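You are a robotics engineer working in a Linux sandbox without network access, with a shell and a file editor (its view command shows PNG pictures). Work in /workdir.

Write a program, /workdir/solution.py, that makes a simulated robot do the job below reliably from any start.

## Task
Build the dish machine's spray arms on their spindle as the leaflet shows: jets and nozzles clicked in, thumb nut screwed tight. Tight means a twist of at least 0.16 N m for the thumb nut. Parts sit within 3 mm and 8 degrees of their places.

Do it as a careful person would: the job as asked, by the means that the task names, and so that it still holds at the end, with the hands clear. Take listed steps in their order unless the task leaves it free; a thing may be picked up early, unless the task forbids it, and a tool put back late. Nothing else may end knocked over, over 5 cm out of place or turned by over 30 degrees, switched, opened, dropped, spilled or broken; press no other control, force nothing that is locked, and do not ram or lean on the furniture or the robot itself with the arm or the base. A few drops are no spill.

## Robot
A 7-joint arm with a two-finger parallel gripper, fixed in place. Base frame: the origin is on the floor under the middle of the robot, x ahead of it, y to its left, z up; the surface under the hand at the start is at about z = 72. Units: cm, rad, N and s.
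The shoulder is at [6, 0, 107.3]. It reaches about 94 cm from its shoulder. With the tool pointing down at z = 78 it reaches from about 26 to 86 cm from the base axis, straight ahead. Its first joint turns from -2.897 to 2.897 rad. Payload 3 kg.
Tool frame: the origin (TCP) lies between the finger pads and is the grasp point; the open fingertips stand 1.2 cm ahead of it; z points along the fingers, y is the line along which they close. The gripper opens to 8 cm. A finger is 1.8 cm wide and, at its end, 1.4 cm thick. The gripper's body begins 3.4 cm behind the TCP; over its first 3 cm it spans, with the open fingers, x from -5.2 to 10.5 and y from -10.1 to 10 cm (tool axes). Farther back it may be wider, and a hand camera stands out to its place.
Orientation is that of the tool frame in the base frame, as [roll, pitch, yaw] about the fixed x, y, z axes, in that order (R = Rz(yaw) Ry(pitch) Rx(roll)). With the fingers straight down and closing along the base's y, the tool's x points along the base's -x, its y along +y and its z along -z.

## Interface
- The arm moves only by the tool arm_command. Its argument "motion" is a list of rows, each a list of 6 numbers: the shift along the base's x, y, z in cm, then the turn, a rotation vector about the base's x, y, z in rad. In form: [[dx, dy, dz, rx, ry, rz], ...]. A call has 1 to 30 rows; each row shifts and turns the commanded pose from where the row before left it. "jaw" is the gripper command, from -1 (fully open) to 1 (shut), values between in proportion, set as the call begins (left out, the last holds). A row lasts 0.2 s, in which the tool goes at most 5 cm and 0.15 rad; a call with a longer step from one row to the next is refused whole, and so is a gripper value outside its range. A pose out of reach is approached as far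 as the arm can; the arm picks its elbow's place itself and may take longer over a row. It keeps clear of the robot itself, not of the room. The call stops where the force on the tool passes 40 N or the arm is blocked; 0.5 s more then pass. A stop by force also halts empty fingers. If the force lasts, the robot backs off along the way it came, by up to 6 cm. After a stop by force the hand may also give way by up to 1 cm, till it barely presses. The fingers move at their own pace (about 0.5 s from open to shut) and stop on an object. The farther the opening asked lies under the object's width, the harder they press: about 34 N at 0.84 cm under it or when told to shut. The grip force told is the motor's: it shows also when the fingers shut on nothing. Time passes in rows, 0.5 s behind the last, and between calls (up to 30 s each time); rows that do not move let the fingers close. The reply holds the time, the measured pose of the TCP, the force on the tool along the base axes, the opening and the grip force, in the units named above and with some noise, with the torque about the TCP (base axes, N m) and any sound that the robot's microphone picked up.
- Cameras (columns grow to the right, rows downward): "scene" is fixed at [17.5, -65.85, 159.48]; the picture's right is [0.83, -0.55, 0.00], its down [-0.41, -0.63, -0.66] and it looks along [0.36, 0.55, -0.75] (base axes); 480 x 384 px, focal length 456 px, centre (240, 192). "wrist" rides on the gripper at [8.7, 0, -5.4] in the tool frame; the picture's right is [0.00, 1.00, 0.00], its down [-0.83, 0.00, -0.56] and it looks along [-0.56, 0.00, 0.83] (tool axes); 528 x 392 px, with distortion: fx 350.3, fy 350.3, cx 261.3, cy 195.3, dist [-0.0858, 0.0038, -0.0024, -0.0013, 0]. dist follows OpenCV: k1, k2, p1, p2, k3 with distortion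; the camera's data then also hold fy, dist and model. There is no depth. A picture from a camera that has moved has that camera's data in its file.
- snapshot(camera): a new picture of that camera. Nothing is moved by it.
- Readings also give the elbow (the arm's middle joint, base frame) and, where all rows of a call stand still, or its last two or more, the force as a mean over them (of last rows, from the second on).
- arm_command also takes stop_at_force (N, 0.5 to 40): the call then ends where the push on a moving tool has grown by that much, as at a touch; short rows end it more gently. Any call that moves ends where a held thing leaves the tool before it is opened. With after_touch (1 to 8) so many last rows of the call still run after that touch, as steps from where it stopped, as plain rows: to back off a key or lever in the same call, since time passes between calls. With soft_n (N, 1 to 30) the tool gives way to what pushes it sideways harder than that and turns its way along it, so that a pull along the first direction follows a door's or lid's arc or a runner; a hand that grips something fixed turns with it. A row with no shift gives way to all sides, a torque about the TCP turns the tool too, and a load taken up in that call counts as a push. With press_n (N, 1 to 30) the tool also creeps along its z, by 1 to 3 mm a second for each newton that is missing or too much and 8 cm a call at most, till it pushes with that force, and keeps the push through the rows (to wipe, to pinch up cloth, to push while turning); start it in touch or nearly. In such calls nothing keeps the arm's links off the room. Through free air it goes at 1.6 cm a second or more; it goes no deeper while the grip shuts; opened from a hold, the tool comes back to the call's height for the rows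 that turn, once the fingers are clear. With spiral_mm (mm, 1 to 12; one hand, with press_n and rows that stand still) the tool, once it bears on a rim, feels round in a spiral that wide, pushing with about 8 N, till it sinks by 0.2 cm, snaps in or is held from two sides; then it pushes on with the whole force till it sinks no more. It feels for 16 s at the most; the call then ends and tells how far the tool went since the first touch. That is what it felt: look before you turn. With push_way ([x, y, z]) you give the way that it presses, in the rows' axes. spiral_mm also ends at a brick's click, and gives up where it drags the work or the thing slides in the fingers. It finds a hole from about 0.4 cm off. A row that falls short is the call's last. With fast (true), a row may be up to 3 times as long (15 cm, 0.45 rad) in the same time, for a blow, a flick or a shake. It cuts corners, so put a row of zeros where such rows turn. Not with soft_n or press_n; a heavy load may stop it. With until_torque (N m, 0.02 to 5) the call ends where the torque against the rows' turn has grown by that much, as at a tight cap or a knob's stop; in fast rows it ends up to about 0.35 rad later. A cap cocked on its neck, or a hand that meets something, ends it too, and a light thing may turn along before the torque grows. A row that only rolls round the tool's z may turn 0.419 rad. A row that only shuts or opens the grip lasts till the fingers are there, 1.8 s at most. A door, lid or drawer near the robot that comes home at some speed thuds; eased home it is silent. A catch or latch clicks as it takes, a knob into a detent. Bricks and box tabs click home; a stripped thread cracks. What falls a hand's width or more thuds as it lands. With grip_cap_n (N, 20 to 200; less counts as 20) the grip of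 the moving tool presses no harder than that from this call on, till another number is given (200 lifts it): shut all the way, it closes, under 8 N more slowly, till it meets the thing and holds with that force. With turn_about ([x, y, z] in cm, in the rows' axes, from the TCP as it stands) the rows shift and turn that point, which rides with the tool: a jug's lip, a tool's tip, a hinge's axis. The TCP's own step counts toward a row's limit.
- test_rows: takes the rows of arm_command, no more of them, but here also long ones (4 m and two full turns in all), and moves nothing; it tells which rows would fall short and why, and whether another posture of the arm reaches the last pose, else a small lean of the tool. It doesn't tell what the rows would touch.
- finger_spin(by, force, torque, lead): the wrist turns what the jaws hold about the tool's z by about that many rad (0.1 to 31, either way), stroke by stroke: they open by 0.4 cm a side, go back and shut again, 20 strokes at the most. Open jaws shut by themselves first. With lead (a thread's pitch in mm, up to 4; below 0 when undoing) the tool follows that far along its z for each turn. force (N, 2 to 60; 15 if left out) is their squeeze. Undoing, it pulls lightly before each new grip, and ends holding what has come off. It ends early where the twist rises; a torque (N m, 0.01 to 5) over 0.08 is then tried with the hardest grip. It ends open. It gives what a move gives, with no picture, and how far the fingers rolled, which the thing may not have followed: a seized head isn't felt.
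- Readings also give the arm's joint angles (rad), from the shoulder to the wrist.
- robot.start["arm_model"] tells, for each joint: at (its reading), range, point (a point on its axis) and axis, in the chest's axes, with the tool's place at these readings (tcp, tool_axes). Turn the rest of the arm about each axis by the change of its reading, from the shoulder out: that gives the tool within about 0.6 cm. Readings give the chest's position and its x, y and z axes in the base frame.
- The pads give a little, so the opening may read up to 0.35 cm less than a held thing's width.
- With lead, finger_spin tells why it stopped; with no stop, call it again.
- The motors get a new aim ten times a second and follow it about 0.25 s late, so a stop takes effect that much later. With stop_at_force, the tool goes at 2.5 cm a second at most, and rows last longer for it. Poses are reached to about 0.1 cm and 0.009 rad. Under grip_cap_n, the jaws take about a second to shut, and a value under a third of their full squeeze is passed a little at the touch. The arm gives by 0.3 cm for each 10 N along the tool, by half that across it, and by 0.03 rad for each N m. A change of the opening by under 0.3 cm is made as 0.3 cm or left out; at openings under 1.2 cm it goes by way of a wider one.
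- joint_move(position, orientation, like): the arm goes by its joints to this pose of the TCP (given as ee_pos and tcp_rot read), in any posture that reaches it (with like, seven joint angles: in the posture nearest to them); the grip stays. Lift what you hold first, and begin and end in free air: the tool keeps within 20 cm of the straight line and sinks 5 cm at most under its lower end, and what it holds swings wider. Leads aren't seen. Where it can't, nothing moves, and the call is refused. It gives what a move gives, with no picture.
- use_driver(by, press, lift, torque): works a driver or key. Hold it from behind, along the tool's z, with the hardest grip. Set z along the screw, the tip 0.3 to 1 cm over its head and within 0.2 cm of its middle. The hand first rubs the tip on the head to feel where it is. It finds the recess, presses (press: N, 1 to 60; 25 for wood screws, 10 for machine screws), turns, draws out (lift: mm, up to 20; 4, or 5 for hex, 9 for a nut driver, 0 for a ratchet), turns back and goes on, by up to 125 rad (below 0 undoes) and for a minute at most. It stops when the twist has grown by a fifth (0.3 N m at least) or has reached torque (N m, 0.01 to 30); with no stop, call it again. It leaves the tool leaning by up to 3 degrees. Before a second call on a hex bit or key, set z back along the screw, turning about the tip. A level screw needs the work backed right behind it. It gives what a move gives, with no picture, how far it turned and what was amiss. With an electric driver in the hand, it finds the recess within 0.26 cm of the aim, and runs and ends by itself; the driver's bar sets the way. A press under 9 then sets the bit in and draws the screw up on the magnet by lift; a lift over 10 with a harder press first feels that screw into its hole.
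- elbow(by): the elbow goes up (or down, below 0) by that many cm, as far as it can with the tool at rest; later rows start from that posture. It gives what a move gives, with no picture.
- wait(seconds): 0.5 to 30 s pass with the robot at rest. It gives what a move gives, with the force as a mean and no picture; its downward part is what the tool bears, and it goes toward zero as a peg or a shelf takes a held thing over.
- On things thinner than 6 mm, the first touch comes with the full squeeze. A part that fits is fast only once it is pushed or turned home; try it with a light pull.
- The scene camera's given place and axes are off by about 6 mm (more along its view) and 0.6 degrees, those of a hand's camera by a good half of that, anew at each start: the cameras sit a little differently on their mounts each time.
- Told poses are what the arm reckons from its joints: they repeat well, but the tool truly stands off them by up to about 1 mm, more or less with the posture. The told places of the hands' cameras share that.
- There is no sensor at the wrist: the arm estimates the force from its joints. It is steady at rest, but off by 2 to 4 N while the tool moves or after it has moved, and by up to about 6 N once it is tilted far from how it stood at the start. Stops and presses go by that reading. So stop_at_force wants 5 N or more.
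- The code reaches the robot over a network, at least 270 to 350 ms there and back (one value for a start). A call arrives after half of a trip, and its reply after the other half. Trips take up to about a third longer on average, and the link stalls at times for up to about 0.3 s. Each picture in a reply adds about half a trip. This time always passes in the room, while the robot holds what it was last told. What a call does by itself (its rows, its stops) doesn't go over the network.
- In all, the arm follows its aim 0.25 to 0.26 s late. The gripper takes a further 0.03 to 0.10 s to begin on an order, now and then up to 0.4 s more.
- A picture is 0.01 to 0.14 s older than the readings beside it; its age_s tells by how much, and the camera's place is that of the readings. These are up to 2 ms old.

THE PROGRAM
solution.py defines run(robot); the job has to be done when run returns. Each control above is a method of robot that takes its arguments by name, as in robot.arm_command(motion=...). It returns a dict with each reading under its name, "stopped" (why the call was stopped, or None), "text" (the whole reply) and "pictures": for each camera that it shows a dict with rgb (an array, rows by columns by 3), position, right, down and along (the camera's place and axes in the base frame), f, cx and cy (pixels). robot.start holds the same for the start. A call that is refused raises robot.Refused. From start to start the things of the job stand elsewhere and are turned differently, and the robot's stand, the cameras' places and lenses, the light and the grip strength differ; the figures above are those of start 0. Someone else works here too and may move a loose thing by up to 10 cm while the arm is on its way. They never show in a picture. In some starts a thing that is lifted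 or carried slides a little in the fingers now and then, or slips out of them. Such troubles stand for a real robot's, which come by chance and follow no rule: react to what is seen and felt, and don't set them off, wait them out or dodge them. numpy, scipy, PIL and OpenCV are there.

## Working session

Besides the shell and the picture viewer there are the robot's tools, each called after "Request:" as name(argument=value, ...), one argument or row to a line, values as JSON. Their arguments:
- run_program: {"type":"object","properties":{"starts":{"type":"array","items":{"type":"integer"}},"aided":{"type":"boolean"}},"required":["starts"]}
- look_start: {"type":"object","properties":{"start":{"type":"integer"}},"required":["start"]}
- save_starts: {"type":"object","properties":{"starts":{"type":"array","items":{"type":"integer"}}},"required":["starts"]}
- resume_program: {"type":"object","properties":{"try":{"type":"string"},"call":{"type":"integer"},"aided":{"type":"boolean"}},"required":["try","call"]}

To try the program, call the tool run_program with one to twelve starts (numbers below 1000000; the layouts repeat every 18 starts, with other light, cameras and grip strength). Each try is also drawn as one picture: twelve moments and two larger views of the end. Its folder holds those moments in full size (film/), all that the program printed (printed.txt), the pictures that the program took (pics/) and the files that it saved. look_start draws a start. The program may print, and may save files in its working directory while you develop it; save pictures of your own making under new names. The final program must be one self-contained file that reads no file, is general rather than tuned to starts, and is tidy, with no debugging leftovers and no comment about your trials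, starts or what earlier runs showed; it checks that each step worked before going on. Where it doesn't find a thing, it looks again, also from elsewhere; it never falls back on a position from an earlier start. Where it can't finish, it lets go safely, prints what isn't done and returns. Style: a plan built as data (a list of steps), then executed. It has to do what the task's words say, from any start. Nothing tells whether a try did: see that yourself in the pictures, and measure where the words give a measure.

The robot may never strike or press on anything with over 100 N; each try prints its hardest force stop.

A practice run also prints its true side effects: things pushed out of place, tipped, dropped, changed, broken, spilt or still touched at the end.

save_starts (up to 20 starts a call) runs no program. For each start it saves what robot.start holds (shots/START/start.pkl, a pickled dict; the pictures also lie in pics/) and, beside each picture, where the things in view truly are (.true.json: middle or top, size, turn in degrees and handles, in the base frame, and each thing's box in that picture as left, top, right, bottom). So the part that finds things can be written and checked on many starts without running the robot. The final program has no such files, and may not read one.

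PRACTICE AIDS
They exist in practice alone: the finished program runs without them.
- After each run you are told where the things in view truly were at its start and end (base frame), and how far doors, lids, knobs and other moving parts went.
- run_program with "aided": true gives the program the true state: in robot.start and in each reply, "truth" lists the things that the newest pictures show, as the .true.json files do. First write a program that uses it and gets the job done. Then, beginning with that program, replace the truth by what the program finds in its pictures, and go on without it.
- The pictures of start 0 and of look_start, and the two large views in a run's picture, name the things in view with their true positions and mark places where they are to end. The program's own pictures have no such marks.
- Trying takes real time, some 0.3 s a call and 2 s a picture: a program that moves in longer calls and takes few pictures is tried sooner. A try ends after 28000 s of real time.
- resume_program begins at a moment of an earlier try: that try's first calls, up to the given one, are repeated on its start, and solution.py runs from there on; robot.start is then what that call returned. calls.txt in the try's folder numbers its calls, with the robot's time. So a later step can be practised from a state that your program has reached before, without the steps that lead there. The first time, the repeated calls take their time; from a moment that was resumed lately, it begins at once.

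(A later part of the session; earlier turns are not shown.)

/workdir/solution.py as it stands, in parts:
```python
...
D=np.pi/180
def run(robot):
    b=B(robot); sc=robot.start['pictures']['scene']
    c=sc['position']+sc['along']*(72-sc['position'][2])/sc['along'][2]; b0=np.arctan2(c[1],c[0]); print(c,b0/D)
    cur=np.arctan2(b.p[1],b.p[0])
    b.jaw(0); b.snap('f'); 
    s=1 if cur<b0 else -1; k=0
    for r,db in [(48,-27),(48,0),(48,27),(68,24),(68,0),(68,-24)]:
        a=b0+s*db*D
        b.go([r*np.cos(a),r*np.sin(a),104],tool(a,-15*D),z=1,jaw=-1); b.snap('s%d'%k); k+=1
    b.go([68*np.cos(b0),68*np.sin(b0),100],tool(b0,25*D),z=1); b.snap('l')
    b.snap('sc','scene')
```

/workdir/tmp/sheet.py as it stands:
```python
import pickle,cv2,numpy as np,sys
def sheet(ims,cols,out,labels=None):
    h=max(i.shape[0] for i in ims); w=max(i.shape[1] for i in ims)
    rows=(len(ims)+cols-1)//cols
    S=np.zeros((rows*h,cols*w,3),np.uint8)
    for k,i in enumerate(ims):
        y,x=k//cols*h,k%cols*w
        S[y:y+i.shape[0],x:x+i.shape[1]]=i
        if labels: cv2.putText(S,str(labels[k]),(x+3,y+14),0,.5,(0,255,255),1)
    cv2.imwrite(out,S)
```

Request:
run_program(
  starts=[108,109,110,111,112,113,114,115,116,117,118,119],
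  aided=true,
)

```text
start 108: the program ran to its end; ended at 24 s after 17 calls; force stops 0; side effects: none; picture: runs/008_start108/film.png
truly, at the start (base frame, cm): arm bearing middle [52.3, 11.9, 72.5], turned 104.0 degrees; wash arm middle [76.1, 16.5, 73.2], turned -74.0 degrees; arm spacer middle [71.1, -13.4, 73.4], turned 20.0 degrees; rinse arm middle [79.2, -28.4, 73.0], turned -82.0 degrees; thrust washer middle [65.8, -40.5, 74.8], turned -92.0 degrees; red jet middle [59.2, -0.4, 73.0], turned 99.0 degrees; blue jet middle [69.6, -17.7, 73.0], turned -134.0 degrees; blue jet middle [51.2, -6.9, 73.0], turned 3.0 degrees; red jet middle [37.7, 20.1, 73.0], turned 179.0 degrees; rinse nozzle middle [82.7, -10.7, 72.7], turned -169.0 degrees; rinse nozzle middle [51.7, -25.4, 72.7], turned 150.0 degrees; rinse nozzle middle [55.8, -46.4, 72.7], turned 25.0 degrees; rinse nozzle middle [69.4, -48.0, 72.7], turned 120.0 degrees; thumb nut middle [86.5, -31.5, 72.8], turned -93.0 degrees; nozzle rack middle [63.1, -36.4, 73.3], turned -92.0 degrees
truly, at the end (base frame, cm): arm bearing middle [52.3, 11.9, 72.5], turned 104.0 degrees; wash arm middle [76.1, 16.5, 73.2], turned -74.0 degrees; arm spacer middle [71.1, -13.4, 73.4], turned 20.0 degrees; rinse arm middle [79.2, -28.4, 73.0], turned -82.0 degrees; thrust washer middle [65.8, -40.5, 74.8], turned -92.0 degrees; red jet middle [59.2, -0.4, 73.0], turned 99.0 degrees; blue jet middle [69.6, -17.7, 73.0], turned -134.0 degrees; blue jet middle [51.2, -6.9, 73.0], turned 3.0 degrees; red jet middle [37.7, 20.1, 73.0], turned 179.0 degrees; rinse nozzle middle [82.7, -10.7, 72.7], turned -169.0 degrees; rinse nozzle middle [51.7, -25.4, 72.7], turned 150.0 degrees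; rinse nozzle middle [55.8, -46.4, 72.7], turned 25.0 degrees; thumb nut middle [86.5, -31.5, 72.8], turned -93.0 degrees; nozzle rack middle [63.1, -36.4, 73.3], turned -92.0 degrees; spray arm leaflet middle [96.4, -2.0, 85.3], turned -88.0 degrees; jet rack middle [60.8, 21.8, 73.2], turned -97.0 degrees
[ 68.58081411 -13.77076467  72.        ] -11.353788311260082
jaw [ 33.75 -34.83 105.18] err [0.01 0.01 0.  ] [0. 0. 0.] F [0.0, 0.1, 0.0] gap 0.0 23.0 t 1.3  ['mean force: [-0.01, 0.01, 0.01]']
snap f []
go [ 37.64 -29.78 104.  ] err [ 0.08  0.02 -0.03] [ 6. -2.  1.] F [-0.3, -1.6, -0.4] gap 7.94 0.1 t 4.2  
snap s0 []
go [ 47.06  -9.45 104.  ] err [ 0.09  0.04 -0.03] [4. 1. 2.] F [-2.5, -1.5, 0.4] gap 7.94 0.0 t 7.2  
snap s1 []
go [ 46.22  12.95 104.  ] err [-0.03 -0.02  0.  ] [-4.  1.  1.] F [-0.4, -1.0, -0.1] gap 7.94 0.0 t 10.1  
snap s2 []
go [ 66.35  14.89 104.  ] err [-0.01 -0.04 -0.06] [-0. -2.  1.] F [-2.1, 1.2, -1.8] gap 7.94 0.0 t 12.9  
snap s3 []
go [ 66.67 -13.39 104.  ] err [ 0.02 -0.05 -0.05] [ 1.  1. -3.] F [-0.7, -0.3, -0.3] gap 7.94 0.1 t 16.2  
snap s4 []
go [ 55.46 -39.35 104.  ] err [-0.02  0.03 -0.02] [ 5. -2. -3.] F [-1.1, 0.9, 1.4] gap 7.94 0.1 t 19.4  
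snap s5 []
go [ 66.67 -13.39 100.  ] err [-0.04  0.02  0.02] [1. 2. 1.] F [1.3, -0.6, -0.6] gap 7.94 0.0 t 22.7  
snap l []
snap sc []

start 109: the program ran to its end; ended at 23 s after 17 calls; force stops 0; side effects: none; picture: runs/008_start109/film.png
truly, at the start (base frame, cm): arm bearing middle [44.2, -31.8, 74.4], turned -48.0 degrees; wash arm middle [64.1, -45.9, 73.2], turned 59.0 degrees; arm spacer middle [34.9, -40.8, 73.1], turned 50.0 degrees; rinse arm middle [29.8, -79.0, 73.0], turned -108.0 degrees; thrust washer middle [17.3, -63.5, 74.8], turned -127.0 degrees; red jet middle [61.9, -30.4, 73.0], turned 113.0 degrees; blue jet middle [28.7, -41.4, 73.0], turned 79.0 degrees; blue jet middle [38.8, -43.2, 73.0], turned 39.0 degrees; red jet middle [43.3, -50.0, 73.0], turned 47.0 degrees; rinse nozzle middle [41.3, -57.7, 73.3], turned 116.0 degrees; rinse nozzle middle [44.7, -61.6, 72.7], turned -147.0 degrees; rinse nozzle middle [7.0, -77.5, 72.7], turned 15.0 degrees; rinse nozzle middle [31.8, -61.4, 72.7], turned 10.0 degrees; thumb nut middle [34.6, -51.2, 72.9], turned 12.0 degrees; jet rack middle [47.0, -26.7, 73.2], turned -122.0 degrees
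truly, at the end (base frame, cm): arm bearing middle [44.2, -31.8, 74.4], turned -48.0 degrees; wash arm middle [64.1, -45.9, 73.2], turned 59.0 degrees; arm spacer middle [34.9, -40.8, 73.1], turned 50.0 degrees; rinse arm middle [29.8, -79.0, 73.0], turned -108.0 degrees; thrust washer middle [17.3, -63.5, 74.8], turned -127.0 degrees; red jet middle [61.9, -30.4, 73.0], turned 113.0 degrees; blue jet middle [28.7, -41.4, 73.0], turned 79.0 degrees; blue jet middle [38.8, -43.2, 73.0], turned 39.0 degrees; red jet middle [43.3, -50.0, 73.0], turned 47.0 degrees; rinse nozzle middle [41.3, -57.7, 73.3], turned 116.0 degrees; rinse nozzle middle [44.7, -61.6, 72.7], turned -147.0 degrees; rinse nozzle middle [7.0, -77.5, 72.7], turned 15.0 degrees; rinse nozzle middle [31.8, -61.4, 72.7], turned 10.0 degrees; thumb nut middle [34.6, -51.2, 72.9], turned 12.0 degrees; nozzle rack middle [17.4, -58.6, 73.3], turned -127.0 degrees; spray arm leaflet middle [57.4, -78.9, 85.3], turned -136.0 degrees
[ 27.40375112 -65.38318532  72.        ] -67.26020630142405
jaw [ 36.92 -30.38 103.71] err [-0.01  0.    0.  ] [0. 0. 0.] F [0.2, 0.1, -0.1] gap 0.0 19.4 t 1.4  ['mean force: [-0.01, 0.01, -0.01]']
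snap f []
go [ 36.63 -31.02 104.  ] err [-0.05 -0.04  0.01] [1. 3. 1.] F [-2.2, 2.6, -2.4] gap 7.92 0.0 t 4.1  
snap s0 []
go [ 18.55 -44.27 104.  ] err [-0.06 -0.04  0.  ] [-2.  5. -5.] F [-1.7, 2.4, -1.4] gap 7.92 0.0 t 6.8  
snap s1 []
go [ -3.57 -47.87 104.  ] err [-0.09  0.02  0.06] [-0. -3.  2.] F [-2.7, -0.1, -0.5] gap 7.92 0.0 t 9.5  
snap s2 []
go [ -1.5  -67.98 104.  ] err [ 0.02 -0.07  0.  ] [ 0. -3. -4.] F [-2.5, 2.2, -1.3] gap 7.92 0.0 t 12.4  
snap s3 []
go [ 26.29 -62.71 104.  ] err [ 0.04 -0.01  0.02] [-3.  2. -2.] F [-1.1, 1.1, 0.1] gap 7.92 0.1 t 15.7  
snap s4 []
go [ 49.52 -46.6  104.  ] err [-0.1   0.01  0.04] [-4. -2. -0.] F [-2.4, 1.8, -0.2] gap 7.92 0.1 t 18.9  
snap s5 []
go [ 26.29 -62.71 100.  ] err [-0.04 -0.02  0.05] [-2.  1. -4.] F [-0.3, 2.6, -1.8] gap 7.92 0.1 t 22.1  
snap l []
snap sc []

start 110: the program ran to its end; ended at 23 s after 17 calls; force stops 0; side effects: none; picture: runs/008_start110/film.png
truly, at the start (base frame, cm): arm bearing middle [52.6, 28.2, 72.5], turned -112.0 degrees; wash arm middle [73.4, 14.0, 73.2], turned -89.0 degrees; arm spacer middle [81.5, -1.1, 73.1], turned -102.0 degrees; rinse arm middle [73.4, -36.4, 73.0], turned -92.0 degrees; thrust washer middle [64.7, -43.4, 74.8], turned -67.0 degrees; red jet middle [53.8, -4.2, 73.0], turned -108.0 degrees; blue jet middle [81.1, 19.5, 73.0], turned 87.0 degrees; blue jet middle [63.8, -0.9, 73.0], turned 46.0 degrees; red jet middle [62.5, -22.0, 73.0], turned 46.0 degrees; rinse nozzle middle [57.7, -23.9, 72.7], turned 162.0 degrees; rinse nozzle middle [80.1, -37.3, 72.7], turned -16.0 degrees; rinse nozzle middle [68.4, -17.5, 72.7], turned 12.0 degrees; rinse nozzle middle [74.6, -17.4, 72.7], turned 166.0 degrees; thumb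 nut middle [74.7, -12.6, 72.8], turned 170.0 degrees
truly, at the end (base frame, cm): arm bearing middle [52.6, 28.2, 72.5], turned -112.0 degrees; wash arm middle [73.4, 14.0, 73.2], turned -89.0 degrees; arm spacer middle [81.5, -1.1, 73.1], turned -102.0 degrees; rinse arm middle [73.4, -36.4, 73.0], turned -92.0 degrees; thrust washer middle [64.7, -43.4, 74.8], turned -67.0 degrees; red jet middle [53.8, -4.2, 73.0], turned -108.0 degrees; blue jet middle [81.1, 19.5, 73.0], turned 87.0 degrees; blue jet middle [63.8, -0.9, 73.0], turned 46.0 degrees; red jet middle [62.5, -22.0, 73.0], turned 46.0 degrees; rinse nozzle middle [57.7, -23.9, 72.7], turned 162.0 degrees; rinse nozzle middle [80.1, -37.3, 72.7], turned -16.0 degrees; rinse nozzle middle [68.4, -17.5, 72.7], turned 12.0 degrees; rinse nozzle middle [74.6, -17.4, 72.7], turned 166.0 degrees; thumb nut middle [74.7, -12.6, 72.8], turned 170.0 degrees; jet rack middle [62.5, 15.0, 73.2], turned -90.0 degrees; spray arm leaflet middle [95.5, -3.9, 85.3], turned -93.0 degrees
[67.99916318  7.87408647 72.        ] 6.6052505185156924
jaw [ 43.56  -0.72 111.77] err [-0.02 -0.01 -0.03] [-2.  0.  0.] F [0.1, 0.2, 0.2] gap 0.0 20.3 t 1.3  ['mean force: [0.11, 0.14, 0.02]']
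snap f []
go [ 44.99 -16.73 104.  ] err [-0.02 -0.08  0.01] [ 6.  0. -2.] F [0.3, -0.4, 0.7] gap 8.0 0.2 t 3.8  
snap s0 []
go [ 47.68   5.52 104.  ] err [-0.03  0.08  0.03] [-0. -5. -1.] F [-1.3, -2.1, -0.5] gap 8.0 0.0 t 6.5  
snap s1 []
go [ 39.98  26.57 104.  ] err [0.02 0.06 0.02] [ 2. -1.  2.] F [-1.2, -2.1, -1.2] gap 8.0 0.1 t 9.2  
snap s2 []
go [ 58.53  34.62 104.  ] err [ 0.06 -0.02  0.02] [ 2. -1.  5.] F [0.4, -1.5, -1.3] gap 8.0 0.1 t 12.0  
snap s3 []
go [ 67.55   7.82 104.  ] err [ 0.03 -0.    0.02] [ 1. -2.  3.] F [0.2, 0.3, -0.6] gap 8.0 0.1 t 15.2  
snap s4 []
go [ 64.89 -20.33 104.  ] err [ 0.07  0.02 -0.01] [1. 3. 3.] F [-0.2, -0.6, 0.1] gap 8.0 0.1 t 18.5  
snap s5 []
go [ 67.55   7.82 100.  ] err [ 0.12 -0.06  0.04] [ 1.  1. -1.] F [2.2, 1.2, -2.7] gap 8.0 0.0 t 22.4  
snap l []
snap sc []

start 111: the program ran to its end; ended at 23 s after 17 calls; force stops 0; side effects: none; picture: runs/008_start111/film.png
truly, at the start (base frame, cm): arm bearing middle [58.3, 24.9, 72.5], turned 139.0 degrees; wash arm middle [72.2, 2.8, 73.2], turned 88.0 degrees; arm spacer middle [57.7, -23.8, 73.1], turned 74.0 degrees; rinse arm middle [65.5, -43.4, 73.0], turned -90.0 degrees; thrust washer middle [51.5, -42.6, 74.8], turned -56.0 degrees; red jet middle [46.2, 8.8, 73.0], turned -165.0 degrees; blue jet middle [42.8, -21.7, 73.0], turned 88.0 degrees; blue jet middle [70.9, -20.8, 73.0], turned 168.0 degrees; red jet middle [47.1, -13.1, 73.0], turned -71.0 degrees; rinse nozzle middle [63.7, -10.6, 72.7], turned 61.0 degrees; rinse nozzle middle [73.2, -50.0, 72.7], turned 151.0 degrees; rinse nozzle middle [52.7, -24.4, 72.7], turned 61.0 degrees; rinse nozzle middle [51.2, -57.6, 72.7], turned 144.0 degrees; thumb nut middle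 [65.6, -21.9, 72.8], turned -12.0 degrees; nozzle rack middle [46.9, -40.8, 73.3], turned -56.0 degrees
truly, at the end (base frame, cm): arm bearing middle [58.3, 24.9, 72.5], turned 139.0 degrees; wash arm middle [72.2, 2.8, 73.2], turned 88.0 degrees; arm spacer middle [57.7, -23.8, 73.1], turned 74.0 degrees; rinse arm middle [65.5, -43.4, 73.0], turned -90.0 degrees; thrust washer middle [51.5, -42.6, 74.8], turned -56.0 degrees; red jet middle [46.2, 8.8, 73.0], turned -165.0 degrees; blue jet middle [42.8, -21.7, 73.0], turned 88.0 degrees; blue jet middle [70.9, -20.8, 73.0], turned 168.0 degrees; red jet middle [47.1, -13.1, 73.0], turned -71.0 degrees; rinse nozzle middle [63.7, -10.6, 72.7], turned 61.0 degrees; rinse nozzle middle [73.2, -50.0, 72.7], turned 151.0 degrees; rinse nozzle middle [52.7, -24.4, 72.7], turned 61.0 degrees; rinse nozzle middle [51.2, -57.6, 72.7], turned 144.0 degrees; thumb nut middle [65.6, -21.9, 72.8], turned -12.0 degrees; spray arm leaflet middle [90.9, -28.7, 85.3], turned -90.0 degrees; nozzle rack middle [46.9, -40.8, 73.3], turned -56.0 degrees
[ 69.67076431 -24.10559571  72.        ] -19.085261122150836
jaw [ 18.12 -36.75 106.  ] err [-0.01 -0.01  0.01] [ 0. -2. -0.] F [0.0, -0.1, 0.0] gap 0.0 34.9 t 1.3  ['mean force: [0.01, -0.01, 0.0]']
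snap f []
go [ 33.29 -34.58 104.  ] err [ 0.09  0.03 -0.05] [-2.  3. -4.] F [-1.8, -2.0, 0.7] gap 7.98 0.1 t 4.2  
snap s0 []
go [ 45.36 -15.69 104.  ] err [ 0.04  0.09 -0.02] [-1. -2. -2.] F [-1.1, -0.5, -0.2] gap 7.98 0.0 t 6.7  
snap s1 []
go [ 47.54   6.61 104.  ] err [ 0.01  0.07 -0.02] [-2.  3.  1.] F [-0.4, -0.4, 0.2] gap 7.98 0.1 t 9.5  
snap s2 []
go [ 67.75   5.83 104.  ] err [ 0.    0.03 -0.04] [ 0.  2. -2.] F [-2.2, -0.7, -1.1] gap 7.98 0.1 t 12.1  
snap s3 []
go [ 64.26 -22.23 104.  ] err [-0.05 -0.07  0.  ] [ 1.  0. -4.] F [-1.4, -0.4, -1.3] gap 7.98 0.0 t 15.1  
snap s4 []
go [ 49.66 -46.45 104.  ] err [-0.02 -0.   -0.03] [ 3.  1. -1.] F [-0.9, -0.5, -0.7] gap 7.98 0.0 t 18.3  
snap s5 []
go [ 64.26 -22.23 100.  ] err [-0.08  0.05 -0.03] [ 0.  0. -1.] F [0.0, -0.2, 0.6] gap 7.98 0.1 t 21.5  
snap l []
snap sc []

start 112: the program ran to its end; ended at 23 s after 17 calls; force stops 0; side effects: none; picture: runs/008_start112/film.png
truly, at the start (base frame, cm): arm bearing middle [56.8, 21.1, 74.4], turned 101.0 degrees; wash arm middle [68.5, 20.0, 73.2], turned -90.0 degrees; arm spacer middle [51.5, -5.0, 73.1], turned 7.0 degrees; rinse arm middle [69.6, -42.7, 73.0], turned -102.0 degrees; thrust washer middle [60.2, -38.3, 74.8], turned -88.0 degrees; red jet middle [76.0, 14.8, 73.0], turned 166.0 degrees; blue jet middle [42.1, 11.6, 73.0], turned -48.0 degrees; blue jet middle [44.4, 24.8, 73.0], turned -64.0 degrees; red jet middle [77.0, -6.1, 73.0], turned 13.0 degrees; rinse nozzle middle [50.5, 3.1, 72.7], turned 129.0 degrees; rinse nozzle middle [65.3, -5.7, 73.3], turned 131.0 degrees; rinse nozzle middle [48.6, -41.1, 72.7], turned 179.0 degrees; rinse nozzle middle [50.5, -24.8, 72.7], turned 164.0 degrees; thumb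 nut middle [52.0, -32.1, 74.7], turned 40.0 degrees; nozzle rack middle [57.3, -34.3, 73.3], turned -88.0 degrees
truly, at the end (base frame, cm): arm bearing middle [56.8, 21.1, 74.4], turned 101.0 degrees; wash arm middle [68.5, 20.0, 73.2], turned -90.0 degrees; arm spacer middle [51.5, -5.0, 73.1], turned 7.0 degrees; rinse arm middle [69.6, -42.7, 73.0], turned -102.0 degrees; thrust washer middle [60.2, -38.3, 74.8], turned -88.0 degrees; red jet middle [76.0, 14.8, 73.0], turned 166.0 degrees; blue jet middle [42.1, 11.6, 73.0], turned -48.0 degrees; blue jet middle [44.4, 24.8, 73.0], turned -64.0 degrees; red jet middle [77.0, -6.1, 73.0], turned 13.0 degrees; rinse nozzle middle [50.5, 3.1, 72.7], turned 129.0 degrees; rinse nozzle middle [65.3, -5.7, 73.3], turned 131.0 degrees; rinse nozzle middle [48.6, -41.1, 72.7], turned 179.0 degrees; rinse nozzle middle [50.5, -24.8, 72.7], turned 164.0 degrees; thumb nut middle [52.0, -32.1, 74.7], turned 40.0 degrees; spray arm leaflet middle [91.8, -4.7, 85.3], turned -91.0 degrees; nozzle rack middle [57.3, -34.3, 73.3], turned -88.0 degrees
[ 71.31708619 -14.37090574  72.        ] -11.392942691588432
jaw [ 44.81 -15.6  104.37] err [0.   0.01 0.  ] [0. 2. 0.] F [0.1, -0.1, 0.1] gap 0.0 29.7 t 1.5  ['mean force: [0.01, -0.02, 0.0]']
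snap f []
go [ 37.62 -29.81 104.  ] err [-0.04 -0.02 -0.01] [ 2.  1. -2.] F [1.5, -1.2, 0.0] gap 8.0 0.1 t 4.2  
snap s0 []
go [ 47.05  -9.48 104.  ] err [ 0.02  0.01 -0.02] [2. 2. 1.] F [1.5, -1.1, -1.1] gap 8.0 0.0 t 6.9  
snap s1 []
go [ 46.23  12.91 104.  ] err [-0.08 -0.   -0.02] [-0. -4. -3.] F [1.0, -0.8, -0.8] gap 8.0 0.2 t 9.7  
snap s2 []
go [ 66.36  14.84 104.  ] err [-0.   -0.01  0.  ] [0. 5. 3.] F [0.6, -0.1, 0.4] gap 8.0 0.1 t 12.4  
snap s3 []
go [ 66.66 -13.43 104.  ] err [ 0.01 -0.02  0.02] [-3.  3.  1.] F [2.1, -0.5, 0.1] gap 8.0 0.1 t 15.7  
snap s4 []
go [ 55.43 -39.38 104.  ] err [0.01 0.01 0.04] [ 3. -2.  0.] F [0.9, 0.2, 0.6] gap 8.0 0.1 t 18.8  
snap s5 []
go [ 66.66 -13.43 100.  ] err [-0.02  0.07 -0.03] [ 2.  4. -1.] F [-0.1, -1.9, 0.0] gap 8.0 0.1 t 21.9  
snap l []
snap sc []

start 113: the program ran to its end; ended at 23 s after 17 calls; force stops 0; side effects: none; picture: runs/008_start113/film.png
truly, at the start (base frame, cm): arm bearing middle [50.4, -0.5, 72.5], turned -12.0 degrees; wash arm middle [77.2, 9.6, 73.2], turned 81.0 degrees; arm spacer middle [51.0, 5.0, 73.1], turned 178.0 degrees; rinse arm middle [72.0, -43.1, 73.0], turned -93.0 degrees; thrust washer middle [64.2, -48.6, 74.8], turned -94.0 degrees; red jet middle [45.6, 20.0, 73.0], turned -139.0 degrees; blue jet middle [71.6, -8.4, 73.3], turned 141.0 degrees; blue jet middle [76.8, -19.9, 73.0], turned -133.0 degrees; red jet middle [56.9, 25.9, 73.0], turned -21.0 degrees; rinse nozzle middle [77.2, -27.0, 72.7], turned 19.0 degrees; rinse nozzle middle [52.5, -33.1, 72.7], turned 134.0 degrees; rinse nozzle middle [78.3, -47.2, 72.7], turned -179.0 degrees; rinse nozzle middle [69.7, -24.2, 72.7], turned -157.0 degrees; thumb nut middle [65.5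, -35.0, 74.7], turned 33.0 degrees
truly, at the end (base frame, cm): arm bearing middle [50.4, -0.5, 72.5], turned -12.0 degrees; wash arm middle [77.2, 9.6, 73.2], turned 81.0 degrees; arm spacer middle [51.0, 5.0, 73.1], turned 178.0 degrees; rinse arm middle [72.0, -43.1, 73.0], turned -93.0 degrees; thrust washer middle [64.2, -48.6, 74.8], turned -94.0 degrees; red jet middle [45.6, 20.0, 73.0], turned -139.0 degrees; blue jet middle [71.6, -8.4, 73.3], turned 141.0 degrees; blue jet middle [76.8, -19.9, 73.0], turned -133.0 degrees; red jet middle [56.9, 25.9, 73.0], turned -21.0 degrees; rinse nozzle middle [77.2, -27.0, 72.7], turned 19.0 degrees; rinse nozzle middle [52.5, -33.1, 72.7], turned 134.0 degrees; rinse nozzle middle [78.3, -47.2, 72.7], turned -179.0 degrees; rinse nozzle middle [69.7, -24.2, 72.7], turned -157.0 degrees; thumb nut middle [65.5, -35.0, 74.7], turned 33.0 degrees; spray arm leaflet middle [94.0, -18.6, 85.3], turned -88.0 degrees; jet rack middle [62.1, 6.7, 73.2], turned -77.0 degrees
[ 78.22871013 -15.07383807  72.        ] -10.906612196267936
jaw [ 37.26  -7.64 109.64] err [ 0.01 -0.01  0.01] [0. 0. 0.] F [0.2, -0.3, -0.4] gap 0.0 24.5 t 1.3  ['mean force: [0.24, -0.17, -0.54]']
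snap f []
go [ 37.87 -29.49 104.  ] err [-0.08 -0.02  0.01] [-1. -4. -3.] F [2.3, -0.2, -0.6] gap 8.0 0.0 t 4.1  
snap s0 []
go [ 47.13  -9.08 104.  ] err [ 0.02  0.01 -0.01] [ 2.  3. -1.] F [0.6, -0.5, -2.0] gap 8.0 0.0 t 7.0  
snap s1 []
go [ 46.12  13.31 104.  ] err [-0.07 -0.01  0.03] [-1.  2. -0.] F [0.6, 1.2, -2.1] gap 8.0 0.1 t 9.8  
snap s2 []
go [ 66.23  15.4  104.  ] err [-0.11 -0.04  0.01] [-0.  4. -0.] F [-2.5, -0.7, -1.7] gap 8.0 0.1 t 12.6  
snap s3 []
go [ 66.77 -12.87 104.  ] err [-0.04 -0.04  0.01] [-3.  2. -0.] F [0.8, -0.5, -2.4] gap 8.0 0.0 t 15.9  
snap s4 []
go [ 55.77 -38.91 104.  ] err [-0.14 -0.05 -0.02] [ 4. -2. -1.] F [1.5, -1.1, 0.0] gap 8.0 0.0 t 19.1  
snap s5 []
go [ 66.77 -12.87 100.  ] err [-0.1   0.06  0.01] [-4. -1.  2.] F [0.9, -0.6, -0.2] gap 8.0 0.2 t 22.3  
snap l []
snap sc []

start 114: the program ran to its end; ended at 22 s after 17 calls; force stops 0; side effects: none; picture: runs/008_start114/film.png
truly, at the start (base frame, cm): arm bearing middle [38.0, 48.4, 72.5], turned 70.0 degrees; wash arm middle [43.6, 69.4, 73.2], turned 135.0 degrees; arm spacer middle [42.0, 53.6, 73.4], turned 44.0 degrees; rinse arm middle [82.3, 39.5, 73.0], turned -44.0 degrees; thrust washer middle [77.3, 27.4, 74.8], turned -58.0 degrees; red jet middle [58.1, 63.4, 73.0], turned 80.0 degrees; blue jet middle [28.1, 50.0, 73.0], turned -51.0 degrees; blue jet middle [65.9, 45.8, 73.0], turned 119.0 degrees; red jet middle [53.9, 56.1, 73.0], turned -73.0 degrees; rinse nozzle middle [61.4, 19.2, 72.7], turned 25.0 degrees; rinse nozzle middle [57.6, 23.3, 72.7], turned 41.0 degrees; rinse nozzle middle [54.6, 26.4, 72.7], turned -159.0 degrees; rinse nozzle middle [71.2, 10.6, 72.7], turned 57.0 degrees; thumb nut middle [63.2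, 40.9, 72.8], turned -89.0 degrees
truly, at the end (base frame, cm): arm bearing middle [38.0, 48.4, 72.5], turned 70.0 degrees; wash arm middle [43.6, 69.4, 73.2], turned 135.0 degrees; arm spacer middle [42.0, 53.6, 73.4], turned 44.0 degrees; rinse arm middle [82.3, 39.5, 73.0], turned -44.0 degrees; thrust washer middle [77.3, 27.4, 74.8], turned -58.0 degrees; red jet middle [58.1, 63.4, 73.0], turned 80.0 degrees; blue jet middle [28.1, 50.0, 73.0], turned -51.0 degrees; blue jet middle [65.9, 45.8, 73.0], turned 119.0 degrees; red jet middle [53.9, 56.1, 73.0], turned -73.0 degrees; rinse nozzle middle [61.4, 19.2, 72.7], turned 25.0 degrees; rinse nozzle middle [57.6, 23.3, 72.7], turned 41.0 degrees; rinse nozzle middle [54.6, 26.4, 72.7], turned -159.0 degrees; rinse nozzle middle [71.2, 10.6, 72.7], turned 57.0 degrees; thumb nut middle [63.2, 40.9, 72.8], turned -89.0 degrees; nozzle rack middle [72.8, 29.3, 73.3], turned -58.0 degrees; spray arm leaflet middle [76.1, 66.0, 85.3], turned -44.0 degrees
[66.71738821 36.79544566 72.        ] 28.877266357965787
jaw [ 40.06   9.   111.2 ] err [0.   0.02 0.  ] [-0. -0.  2.] F [0.1, 0.1, 0.0] gap 0.0 25.7 t 1.3  ['mean force: [0.06, 0.06, 0.03]']
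snap f []
go [ 47.97   1.57 104.  ] err [-0.01 -0.04 -0.02] [-1. -2. -4.] F [0.2, 1.0, -2.0] gap 8.0 0.1 t 3.5  
snap s0 []
go [ 42.03  23.18 104.  ] err [-0.02 -0.01 -0.04] [-6. -1.  2.] F [-1.4, 0.1, -1.0] gap 8.0 0.1 t 6.2  
snap s1 []
go [ 26.93  39.74 104.  ] err [-0.08  0.03  0.02] [-3. -4.  4.] F [0.5, 2.4, -2.0] gap 8.0 0.1 t 8.9  
snap s2 []
go [ 41.04  54.22 104.  ] err [ 0.06 -0.06  0.  ] [-1.  0. -3.] F [-0.6, 1.7, -1.6] gap 8.0 0.1 t 11.6  
snap s3 []
go [ 59.54  32.84 104.  ] err [-0.03 -0.05  0.02] [ 3. -4.  4.] F [-0.8, 1.4, -1.5] gap 8.0 0.1 t 14.8  
snap s4 []
go [ 67.75   5.78 104.  ] err [ 0.01 -0.05 -0.04] [3. 0. 2.] F [-1.5, 1.0, -1.6] gap 8.0 0.0 t 17.9  
snap s5 []
go [ 59.54  32.84 100.  ] err [-0.09  0.    0.  ] [ 2. -1. -2.] F [-1.3, 1.2, 0.1] gap 8.0 0.0 t 21.1  
snap l []
snap sc []

start 115: the program ran to its end; ended at 26 s after 17 calls; force stops 0; side effects: none; picture: runs/008_start115/film.png
truly, at the start (base frame, cm): arm bearing middle [73.6, -39.5, 72.5], turned -56.0 degrees; wash arm middle [65.3, -36.8, 73.2], turned -135.0 degrees; arm spacer middle [39.9, -44.4, 73.1], turned -114.0 degrees; rinse arm middle [29.5, -74.6, 73.0], turned -137.0 degrees; thrust washer middle [20.6, -72.0, 74.8], turned -137.0 degrees; red jet middle [50.2, -53.7, 73.0], turned 90.0 degrees; blue jet middle [37.6, -36.3, 73.0], turned 66.0 degrees; blue jet middle [32.7, -38.7, 73.0], turned -130.0 degrees; red jet middle [56.6, -18.1, 73.0], turned -69.0 degrees; rinse nozzle middle [21.7, -48.9, 72.7], turned 32.0 degrees; rinse nozzle middle [32.3, -51.7, 72.7], turned 39.0 degrees; rinse nozzle middle [15.7, -54.7, 72.7], turned 142.0 degrees; rinse nozzle middle [8.4, -62.3, 72.7], turned 47.0 degrees; thumb nut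 middle [35.1, -59.6, 72.8], turned -121.0 degrees; nozzle rack middle [21.6, -67.2, 73.3], turned -137.0 degrees
truly, at the end (base frame, cm): arm bearing middle [73.6, -39.5, 72.5], turned -56.0 degrees; wash arm middle [65.3, -36.8, 73.2], turned -135.0 degrees; arm spacer middle [39.9, -44.4, 73.1], turned -114.0 degrees; rinse arm middle [29.5, -74.6, 73.0], turned -137.0 degrees; thrust washer middle [20.6, -72.0, 74.8], turned -137.0 degrees; red jet middle [50.2, -53.7, 73.0], turned 90.0 degrees; blue jet middle [37.6, -36.3, 73.0], turned 66.0 degrees; blue jet middle [32.7, -38.7, 73.0], turned -130.0 degrees; red jet middle [56.6, -18.1, 73.0], turned -69.0 degrees; rinse nozzle middle [21.7, -48.9, 72.7], turned 32.0 degrees; rinse nozzle middle [32.3, -51.7, 72.7], turned 39.0 degrees; rinse nozzle middle [15.7, -54.7, 72.7], turned 142.0 degrees; rinse nozzle middle [8.4, -62.3, 72.7], turned 47.0 degrees; thumb nut middle [35.1, -59.6, 72.8], turned -121.0 degrees; spray arm leaflet middle [65.5, -67.2, 85.3], turned -136.0 degrees; jet rack middle [58.3, -30.1, 73.2], turned -135.0 degrees
[ 47.1854918  -47.54162673  72.        ] -45.215407505692646
jaw [ -0.92 -44.9  102.93] err [ 0.01  0.01 -0.02] [0. 0. 0.] F [-0.1, 0.0, 0.1] gap 0.0 20.9 t 1.3  ['mean force: [0.0, 0.01, 0.0]']
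snap f []
go [ 14.66 -45.71 104.  ] err [-0.03  0.01 -0.02] [-1. -2. -2.] F [0.8, -0.5, -0.7] gap 8.0 0.0 t 5.0  
snap s0 []
go [ 33.81 -34.07 104.  ] err [0.04 0.09 0.03] [-2.  3. -3.] F [-0.5, 1.5, 0.9] gap 8.0 0.0 t 7.8  
snap s1 []
go [ 45.59 -15.   104.  ] err [-0.02  0.09  0.08] [-4.  2. -2.] F [-0.4, 1.1, 0.4] gap 8.0 0.2 t 10.7  
snap s2 []
go [ 63.39 -24.61 104.  ] err [0.03 0.05 0.03] [ 2.  5. -1.] F [-1.2, -0.9, 1.5] gap 8.0 0.1 t 13.5  
snap s3 []
go [ 47.9  -48.26 104.  ] err [-0.08 -0.02  0.01] [3. 5. 3.] F [-1.6, 1.4, -0.2] gap 8.0 0.0 t 16.8  
snap s4 []
go [ 24.13 -63.57 104.  ] err [-0.03  0.01  0.08] [ 1. -1.  0.] F [-1.3, 0.0, 1.2] gap 8.0 0.0 t 20.9  
snap s5 []
go [ 47.9  -48.26 100.  ] err [-0.02  0.03  0.02] [ 1. -0.  3.] F [1.3, 0.0, 0.7] gap 8.0 0.0 t 24.9  
snap l []
snap sc []

start 116: the program ran to its end; ended at 23 s after 17 calls; force stops 0; side effects: none; picture: runs/008_start116/film.png
truly, at the start (base frame, cm): arm bearing middle [49.8, 19.1, 72.5], turned 116.0 degrees; wash arm middle [62.7, 5.8, 73.2], turned -170.0 degrees; arm spacer middle [71.7, 15.9, 73.1], turned -65.0 degrees; rinse arm middle [44.5, -27.8, 73.0], turned 64.0 degrees; thrust washer middle [65.3, -31.0, 74.8], turned -90.0 degrees; red jet middle [51.4, 36.7, 73.0], turned 42.0 degrees; blue jet middle [64.4, 38.8, 73.0], turned 125.0 degrees; blue jet middle [76.4, 20.6, 73.0], turned 175.0 degrees; red jet middle [54.1, -2.5, 73.0], turned 149.0 degrees; rinse nozzle middle [54.8, -7.7, 72.7], turned -125.0 degrees; rinse nozzle middle [70.7, -14.3, 72.7], turned 0.0 degrees; rinse nozzle middle [78.0, -21.4, 72.7], turned -86.0 degrees; rinse nozzle middle [72.7, -33.6, 72.7], turned 71.0 degrees; jet rack middle [62.5, 25.0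, 73.2], turned -90.0 degrees
truly, at the end (base frame, cm): arm bearing middle [49.8, 19.1, 72.5], turned 116.0 degrees; wash arm middle [62.7, 5.8, 73.2], turned -170.0 degrees; arm spacer middle [71.7, 15.9, 73.1], turned -65.0 degrees; rinse arm middle [44.5, -27.8, 73.0], turned 64.0 degrees; thrust washer middle [65.3, -31.0, 74.8], turned -90.0 degrees; red jet middle [51.4, 36.7, 73.0], turned 42.0 degrees; blue jet middle [64.4, 38.8, 73.0], turned 125.0 degrees; blue jet middle [76.4, 20.6, 73.0], turned 175.0 degrees; red jet middle [54.1, -2.5, 73.0], turned 149.0 degrees; rinse nozzle middle [54.8, -7.7, 72.7], turned -125.0 degrees; rinse nozzle middle [70.7, -14.3, 72.7], turned 0.0 degrees; rinse nozzle middle [78.0, -21.4, 72.7], turned -86.0 degrees; rinse nozzle middle [72.7, -33.6, 72.7], turned 71.0 degrees; thumb nut middle [68.4, -39.9, 72.8], turned -30.0 degrees; spray arm leaflet middle [91.4, -9.9, 85.3], turned -87.0 degrees; nozzle rack middle [62.5, -27.0, 73.3], turned -90.0 degrees
[53.27089122 -6.47195926 72.        ] -6.927000744256273
jaw [ 50.17   5.02 108.62] err [-0.01 -0.01 -0.02] [-0.  2.  0.] F [0.1, -0.1, 0.0] gap 0.0 26.5 t 1.3  ['mean force: [-0.02, -0.01, 0.02]']
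snap f []
go [ 45.08  16.47 104.  ] err [ 0.01 -0.02 -0.06] [-3.  2.  1.] F [1.0, 0.4, 1.3] gap 8.0 0.0 t 3.7  
snap s0 []
go [ 47.65  -5.79 104.  ] err [ 0.02 -0.05 -0.09] [-4. -1.  0.] F [0.2, -0.1, -0.8] gap 8.0 0.0 t 6.6  
snap s1 []
go [ 39.83 -26.79 104.  ] err [ 0.01 -0.05 -0.07] [ 0. -2. -5.] F [1.5, -0.7, -1.5] gap 8.0 0.0 t 9.4  
snap s2 []
go [ 58.33 -34.95 104.  ] err [ 0.01 -0.01 -0.06] [ 1.  5. -1.] F [0.5, 0.8, -0.4] gap 8.0 0.0 t 12.2  
snap s3 []
go [ 67.5  -8.2 104. ] err [ 0.01 -0.02 -0.06] [-1.  1. -3.] F [1.6, -1.7, 0.7] gap 8.0 0.1 t 15.5  
snap s4 []
go [ 65.    19.96 104.  ] err [ 0.06  0.04 -0.02] [-4.  2.  2.] F [0.1, -0.7, -0.8] gap 8.0 0.0 t 18.9  
snap s5 []
go [ 67.5  -8.2 100. ] err [-0.   -0.12 -0.07] [-3.  4.  1.] F [0.2, 2.5, 0.0] gap 8.0 0.1 t 22.1  
snap l []
snap sc []

start 117: the program ran to its end; ended at 25 s after 17 calls; force stops 0; side effects: none; picture: runs/008_start117/film.png
truly, at the start (base frame, cm): arm bearing middle [44.3, 64.9, 72.5], turned -53.0 degrees; wash arm middle [44.7, 75.9, 73.2], turned 135.0 degrees; arm spacer middle [36.3, 58.9, 75.0], turned -33.0 degrees; rinse arm middle [75.3, 42.8, 73.0], turned 149.0 degrees; thrust washer middle [71.6, 27.8, 74.8], turned -45.0 degrees; red jet middle [14.0, 67.4, 73.0], turned 145.0 degrees; blue jet middle [46.7, 57.2, 73.0], turned 118.0 degrees; blue jet middle [41.9, 54.2, 73.0], turned -8.0 degrees; red jet middle [23.2, 55.3, 73.0], turned -92.0 degrees; rinse nozzle middle [74.9, 31.6, 72.7], turned -170.0 degrees; rinse nozzle middle [59.8, 21.8, 72.7], turned -156.0 degrees; rinse nozzle middle [81.2, 25.2, 72.7], turned 10.0 degrees; rinse nozzle middle [60.0, 39.6, 72.7], turned 32.0 degrees; thumb nut middle [68.4, 17.7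, 73.4], turned -8.0 degrees; nozzle rack middle [66.8, 28.6, 73.3], turned -45.0 degrees
truly, at the end (base frame, cm): arm bearing middle [44.3, 64.9, 72.5], turned -53.0 degrees; wash arm middle [44.7, 75.9, 73.2], turned 135.0 degrees; arm spacer middle [36.3, 58.9, 75.0], turned -33.0 degrees; rinse arm middle [75.3, 42.8, 73.0], turned 149.0 degrees; thrust washer middle [71.6, 27.8, 74.8], turned -45.0 degrees; red jet middle [14.0, 67.4, 73.0], turned 145.0 degrees; blue jet middle [46.7, 57.2, 73.0], turned 118.0 degrees; blue jet middle [41.9, 54.2, 73.0], turned -8.0 degrees; red jet middle [23.2, 55.3, 73.0], turned -92.0 degrees; rinse nozzle middle [74.9, 31.6, 72.7], turned -170.0 degrees; rinse nozzle middle [59.8, 21.8, 72.7], turned -156.0 degrees; rinse nozzle middle [81.2, 25.2, 72.7], turned 10.0 degrees; rinse nozzle middle [60.0, 39.6, 72.7], turned 32.0 degrees; thumb nut middle [68.4, 17.7, 73.4], turned -8.0 degrees; jet rack middle [31.7, 66.9, 73.2], turned -27.0 degrees; spray arm leaflet middle [70.4, 71.6, 85.3], turned -47.0 degrees
[51.83504021 57.14191838 72.        ] 47.78794447630691
jaw [ 42.46  23.5  103.38] err [0.   0.01 0.01] [ 0. -2. -0.] F [-0.1, 0.1, -0.1] gap 0.0 22.0 t 1.3  ['mean force: [0.0, 0.03, -0.02]']
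snap f []
go [ 44.88  17.04 104.  ] err [-0.02 -0.11 -0.02] [ 4. -0.  1.] F [0.2, 0.9, -0.5] gap 8.0 0.1 t 3.8  
snap s0 []
go [ 32.25  35.55 104.  ] err [-0.09  0.04  0.01] [ 0.  1. -2.] F [1.0, -0.1, 1.5] gap 8.0 0.1 t 6.9  
snap s1 []
go [ 12.59  46.32 104.  ] err [-0.08  0.06  0.07] [-0. -0.  0.] F [0.0, -0.3, 0.3] gap 8.0 0.0 t 9.8  
snap s2 []
go [ 21.25  64.59 104.  ] err [-0.07  0.01 -0.01] [-1.  2. -4.] F [0.4, 0.6, 0.7] gap 8.0 0.0 t 12.7  
snap s3 []
go [ 45.69  50.37 104.  ] err [-0.08 -0.04  0.03] [ 5.  0. -4.] F [-0.8, 2.2, -0.4] gap 8.0 0.1 t 16.3  
snap s4 []
go [ 62.22  27.43 104.  ] err [-0.04 -0.05  0.01] [2. 3. 1.] F [0.1, 2.1, -1.1] gap 8.0 0.0 t 19.6  
snap s5 []
go [ 45.69  50.37 100.  ] err [-0.05 -0.04 -0.01] [ 0.  0. -1.] F [0.9, -0.9, 1.7] gap 8.0 0.2 t 23.6  
snap l []
snap sc []

start 118: the program ran to its end; ended at 22 s after 17 calls; force stops 0; side effects: none; picture: runs/008_start118/film.png
truly, at the start (base frame, cm): arm bearing middle [47.5, 74.9, 72.5], turned -6.0 degrees; wash arm middle [19.1, 62.9, 73.2], turned 45.0 degrees; arm spacer middle [23.1, 56.3, 73.1], turned 13.0 degrees; rinse arm middle [56.0, 35.7, 73.0], turned -179.0 degrees; thrust washer middle [78.7, 20.7, 74.8], turned -45.0 degrees; red jet middle [40.5, 40.1, 73.0], turned -55.0 degrees; blue jet middle [43.9, 65.3, 73.0], turned 14.0 degrees; blue jet middle [51.4, 62.6, 73.0], turned -40.0 degrees; red jet middle [55.9, 55.6, 73.0], turned -113.0 degrees; rinse nozzle middle [79.8, 31.5, 72.7], turned -38.0 degrees; rinse nozzle middle [67.5, 43.5, 72.7], turned -103.0 degrees; rinse nozzle middle [76.0, 7.7, 72.7], turned -133.0 degrees; thumb nut middle [73.7, 31.2, 73.4], turned -117.0 degrees
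truly, at the end (base frame, cm): arm bearing middle [47.5, 74.9, 72.5], turned -6.0 degrees; wash arm middle [19.1, 62.9, 73.2], turned 45.0 degrees; arm spacer middle [23.1, 56.3, 73.1], turned 13.0 degrees; rinse arm middle [56.0, 35.7, 73.0], turned -179.0 degrees; thrust washer middle [78.7, 20.7, 74.8], turned -45.0 degrees; red jet middle [40.5, 40.1, 73.0], turned -55.0 degrees; blue jet middle [43.9, 65.3, 73.0], turned 14.0 degrees; blue jet middle [51.4, 62.6, 73.0], turned -40.0 degrees; red jet middle [55.9, 55.6, 73.0], turned -113.0 degrees; rinse nozzle middle [79.8, 31.5, 72.7], turned -38.0 degrees; rinse nozzle middle [84.8, 32.3, 72.7], turned 14.0 degrees; rinse nozzle middle [67.5, 43.5, 72.7], turned -103.0 degrees; rinse nozzle middle [76.0, 7.7, 72.7], turned -133.0 degrees; thumb nut middle [73.7, 31.2, 73.4], turned -117.0 degrees; spray arm leaflet middle [77.2, 58.5, 85.3], turned -46.0 degrees; nozzle rack middle [73.9, 21.5, 73.3], turned -45.0 degrees
[50.69956322 34.08690805 72.        ] 33.914179291469836
jaw [ 39.62  -5.19 108.15] err [0.   0.01 0.  ] [0. 0. 0.] F [0.0, 0.0, 0.0] gap 0.0 21.5 t 1.3  ['mean force: [0.0, 0.02, -0.01]']
snap f []
go [ 47.65   5.78 104.  ] err [ 0.04  0.02 -0.01] [-4.  3. -1.] F [2.1, 0.4, 0.6] gap 8.0 0.0 t 3.8  
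snap s0 []
go [ 39.83  26.78 104.  ] err [ 0.02  0.08 -0.01] [-3.  2. -2.] F [2.4, -0.6, -0.2] gap 8.0 0.0 t 6.5  
snap s1 []
go [ 23.33  41.95 104.  ] err [-0.   -0.01  0.02] [-1.  2.  5.] F [1.8, -1.3, -1.2] gap 8.0 0.1 t 9.2  
snap s2 []
go [ 36.12  57.61 104.  ] err [ 0.01 -0.02 -0.04] [-1.  2.  1.] F [3.0, -0.8, -1.5] gap 8.0 0.0 t 11.9  
snap s3 []
go [ 56.43  37.94 104.  ] err [-0.   -0.03 -0.01] [ 1. -4.  0.] F [1.0, -0.2, 0.3] gap 8.0 0.1 t 14.9  
snap s4 []
go [ 66.98  11.71 104.  ] err [ 0.04 -0.03 -0.03] [ 4. -1. -4.] F [1.9, 0.9, -0.3] gap 8.0 0.0 t 18.1  
snap s5 []
go [ 56.43  37.94 100.  ] err [0.03 0.01 0.04] [3. 2. 1.] F [0.0, 1.6, 0.6] gap 8.0 0.0 t 21.2  
snap l []
snap sc []

start 119: the program ran to its end; ended at 23 s after 17 calls; force stops 0; side effects: none; picture: runs/008_start119/film.png
truly, at the start (base frame, cm): arm bearing middle [85.6, -2.3, 72.5], turned 83.0 degrees; wash arm middle [82.9, 28.6, 73.2], turned -110.0 degrees; arm spacer middle [67.7, 8.8, 75.0], turned -5.0 degrees; rinse arm middle [84.6, -28.6, 73.0], turned -67.0 degrees; thrust washer middle [67.0, -33.9, 74.8], turned -101.0 degrees; red jet middle [90.4, 1.0, 73.0], turned 86.0 degrees; blue jet middle [61.4, 35.4, 73.0], turned 43.0 degrees; blue jet middle [71.9, 32.0, 73.0], turned -27.0 degrees; red jet middle [59.3, 3.5, 73.0], turned -142.0 degrees; rinse nozzle middle [73.5, 4.6, 72.7], turned 148.0 degrees; rinse nozzle middle [69.6, -12.7, 72.7], turned 104.0 degrees; rinse nozzle middle [61.7, -8.7, 72.7], turned -26.0 degrees; rinse nozzle middle [69.7, -38.8, 72.7], turned 86.0 degrees; thumb nut middle [80.9, -25.4, 73.2], turned 6.0 degrees
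truly, at the end (base frame, cm): arm bearing middle [85.6, -2.3, 72.5], turned 83.0 degrees; wash arm middle [82.9, 28.6, 73.2], turned -110.0 degrees; arm spacer middle [67.7, 8.8, 75.0], turned -5.0 degrees; rinse arm middle [84.6, -28.6, 73.0], turned -67.0 degrees; thrust washer middle [67.0, -33.9, 74.8], turned -101.0 degrees; red jet middle [90.4, 1.0, 73.0], turned 86.0 degrees; blue jet middle [61.4, 35.4, 73.0], turned 43.0 degrees; blue jet middle [71.9, 32.0, 73.0], turned -27.0 degrees; red jet middle [59.3, 3.5, 73.0], turned -142.0 degrees; rinse nozzle middle [73.5, 4.6, 72.7], turned 148.0 degrees; rinse nozzle middle [69.6, -12.7, 72.7], turned 104.0 degrees; rinse nozzle middle [61.7, -8.7, 72.7], turned -26.0 degrees; thumb nut middle [80.9, -25.4, 73.2], turned 6.0 degrees; jet rack middle [64.3, 17.3, 73.2], turned -88.0 degrees; nozzle rack middle [65.0, -29.5, 73.3], turned -101.0 degrees; spray arm leaflet middle [105.4, 1.9, 85.3], turned -94.0 degrees
[88.60611149 -3.98403304 72.        ] -2.5744796855408336
jaw [ 31.56 -36.87 107.54] err [-0.01 -0.02  0.01] [0. 0. 0.] F [0.0, 0.0, 0.0] gap 0.0 29.8 t 1.5  ['mean force: [0.0, 0.01, 0.0]']
snap f []
go [ 41.75 -23.69 104.  ] err [ 0.05  0.08 -0.02] [-3. -5. -2.] F [-0.3, -0.3, -2.3] gap 8.0 0.0 t 4.0  
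snap s0 []
go [ 47.95  -2.16 104.  ] err [-0.01  0.08 -0.08] [-1.  0. -1.] F [0.1, 0.5, -0.6] gap 8.0 0.1 t 6.9  
snap s1 []
go [ 43.7   19.85 104.  ] err [-0.07  0.07  0.  ] [-4. -4.  1.] F [-0.7, -1.5, -2.6] gap 8.0 0.1 t 9.8  
snap s2 []
go [ 63.3   24.84 104.  ] err [-0.    0.01 -0.05] [-1. -0. -0.] F [-0.9, 0.3, -2.8] gap 8.0 0.0 t 12.4  
snap s3 []
go [ 67.93  -3.05 104.  ] err [ 0.01  0.   -0.02] [-1.  0.  1.] F [-0.9, 0.9, -2.5] gap 8.0 0.2 t 15.5  
snap s4 []
go [ 60.82 -30.42 104.  ] err [0.04 0.02 0.  ] [ 2.  3. -1.] F [0.7, 0.2, -0.9] gap 8.0 0.1 t 18.6  
snap s5 []
go [ 67.93  -3.05 100.  ] err [-0.02  0.02 -0.01] [-1.  3.  3.] F [1.0, -0.1, -1.0] gap 8.0 0.1 t 21.9  
snap l []
snap sc []
```

```bash
cd /workdir
sed -i 's/^def run(robot):/def run(robot):\n    import sys; sys.stdout=open("log.txt","w",buffering=1)/' solution.py
```

```text
(no output)
```

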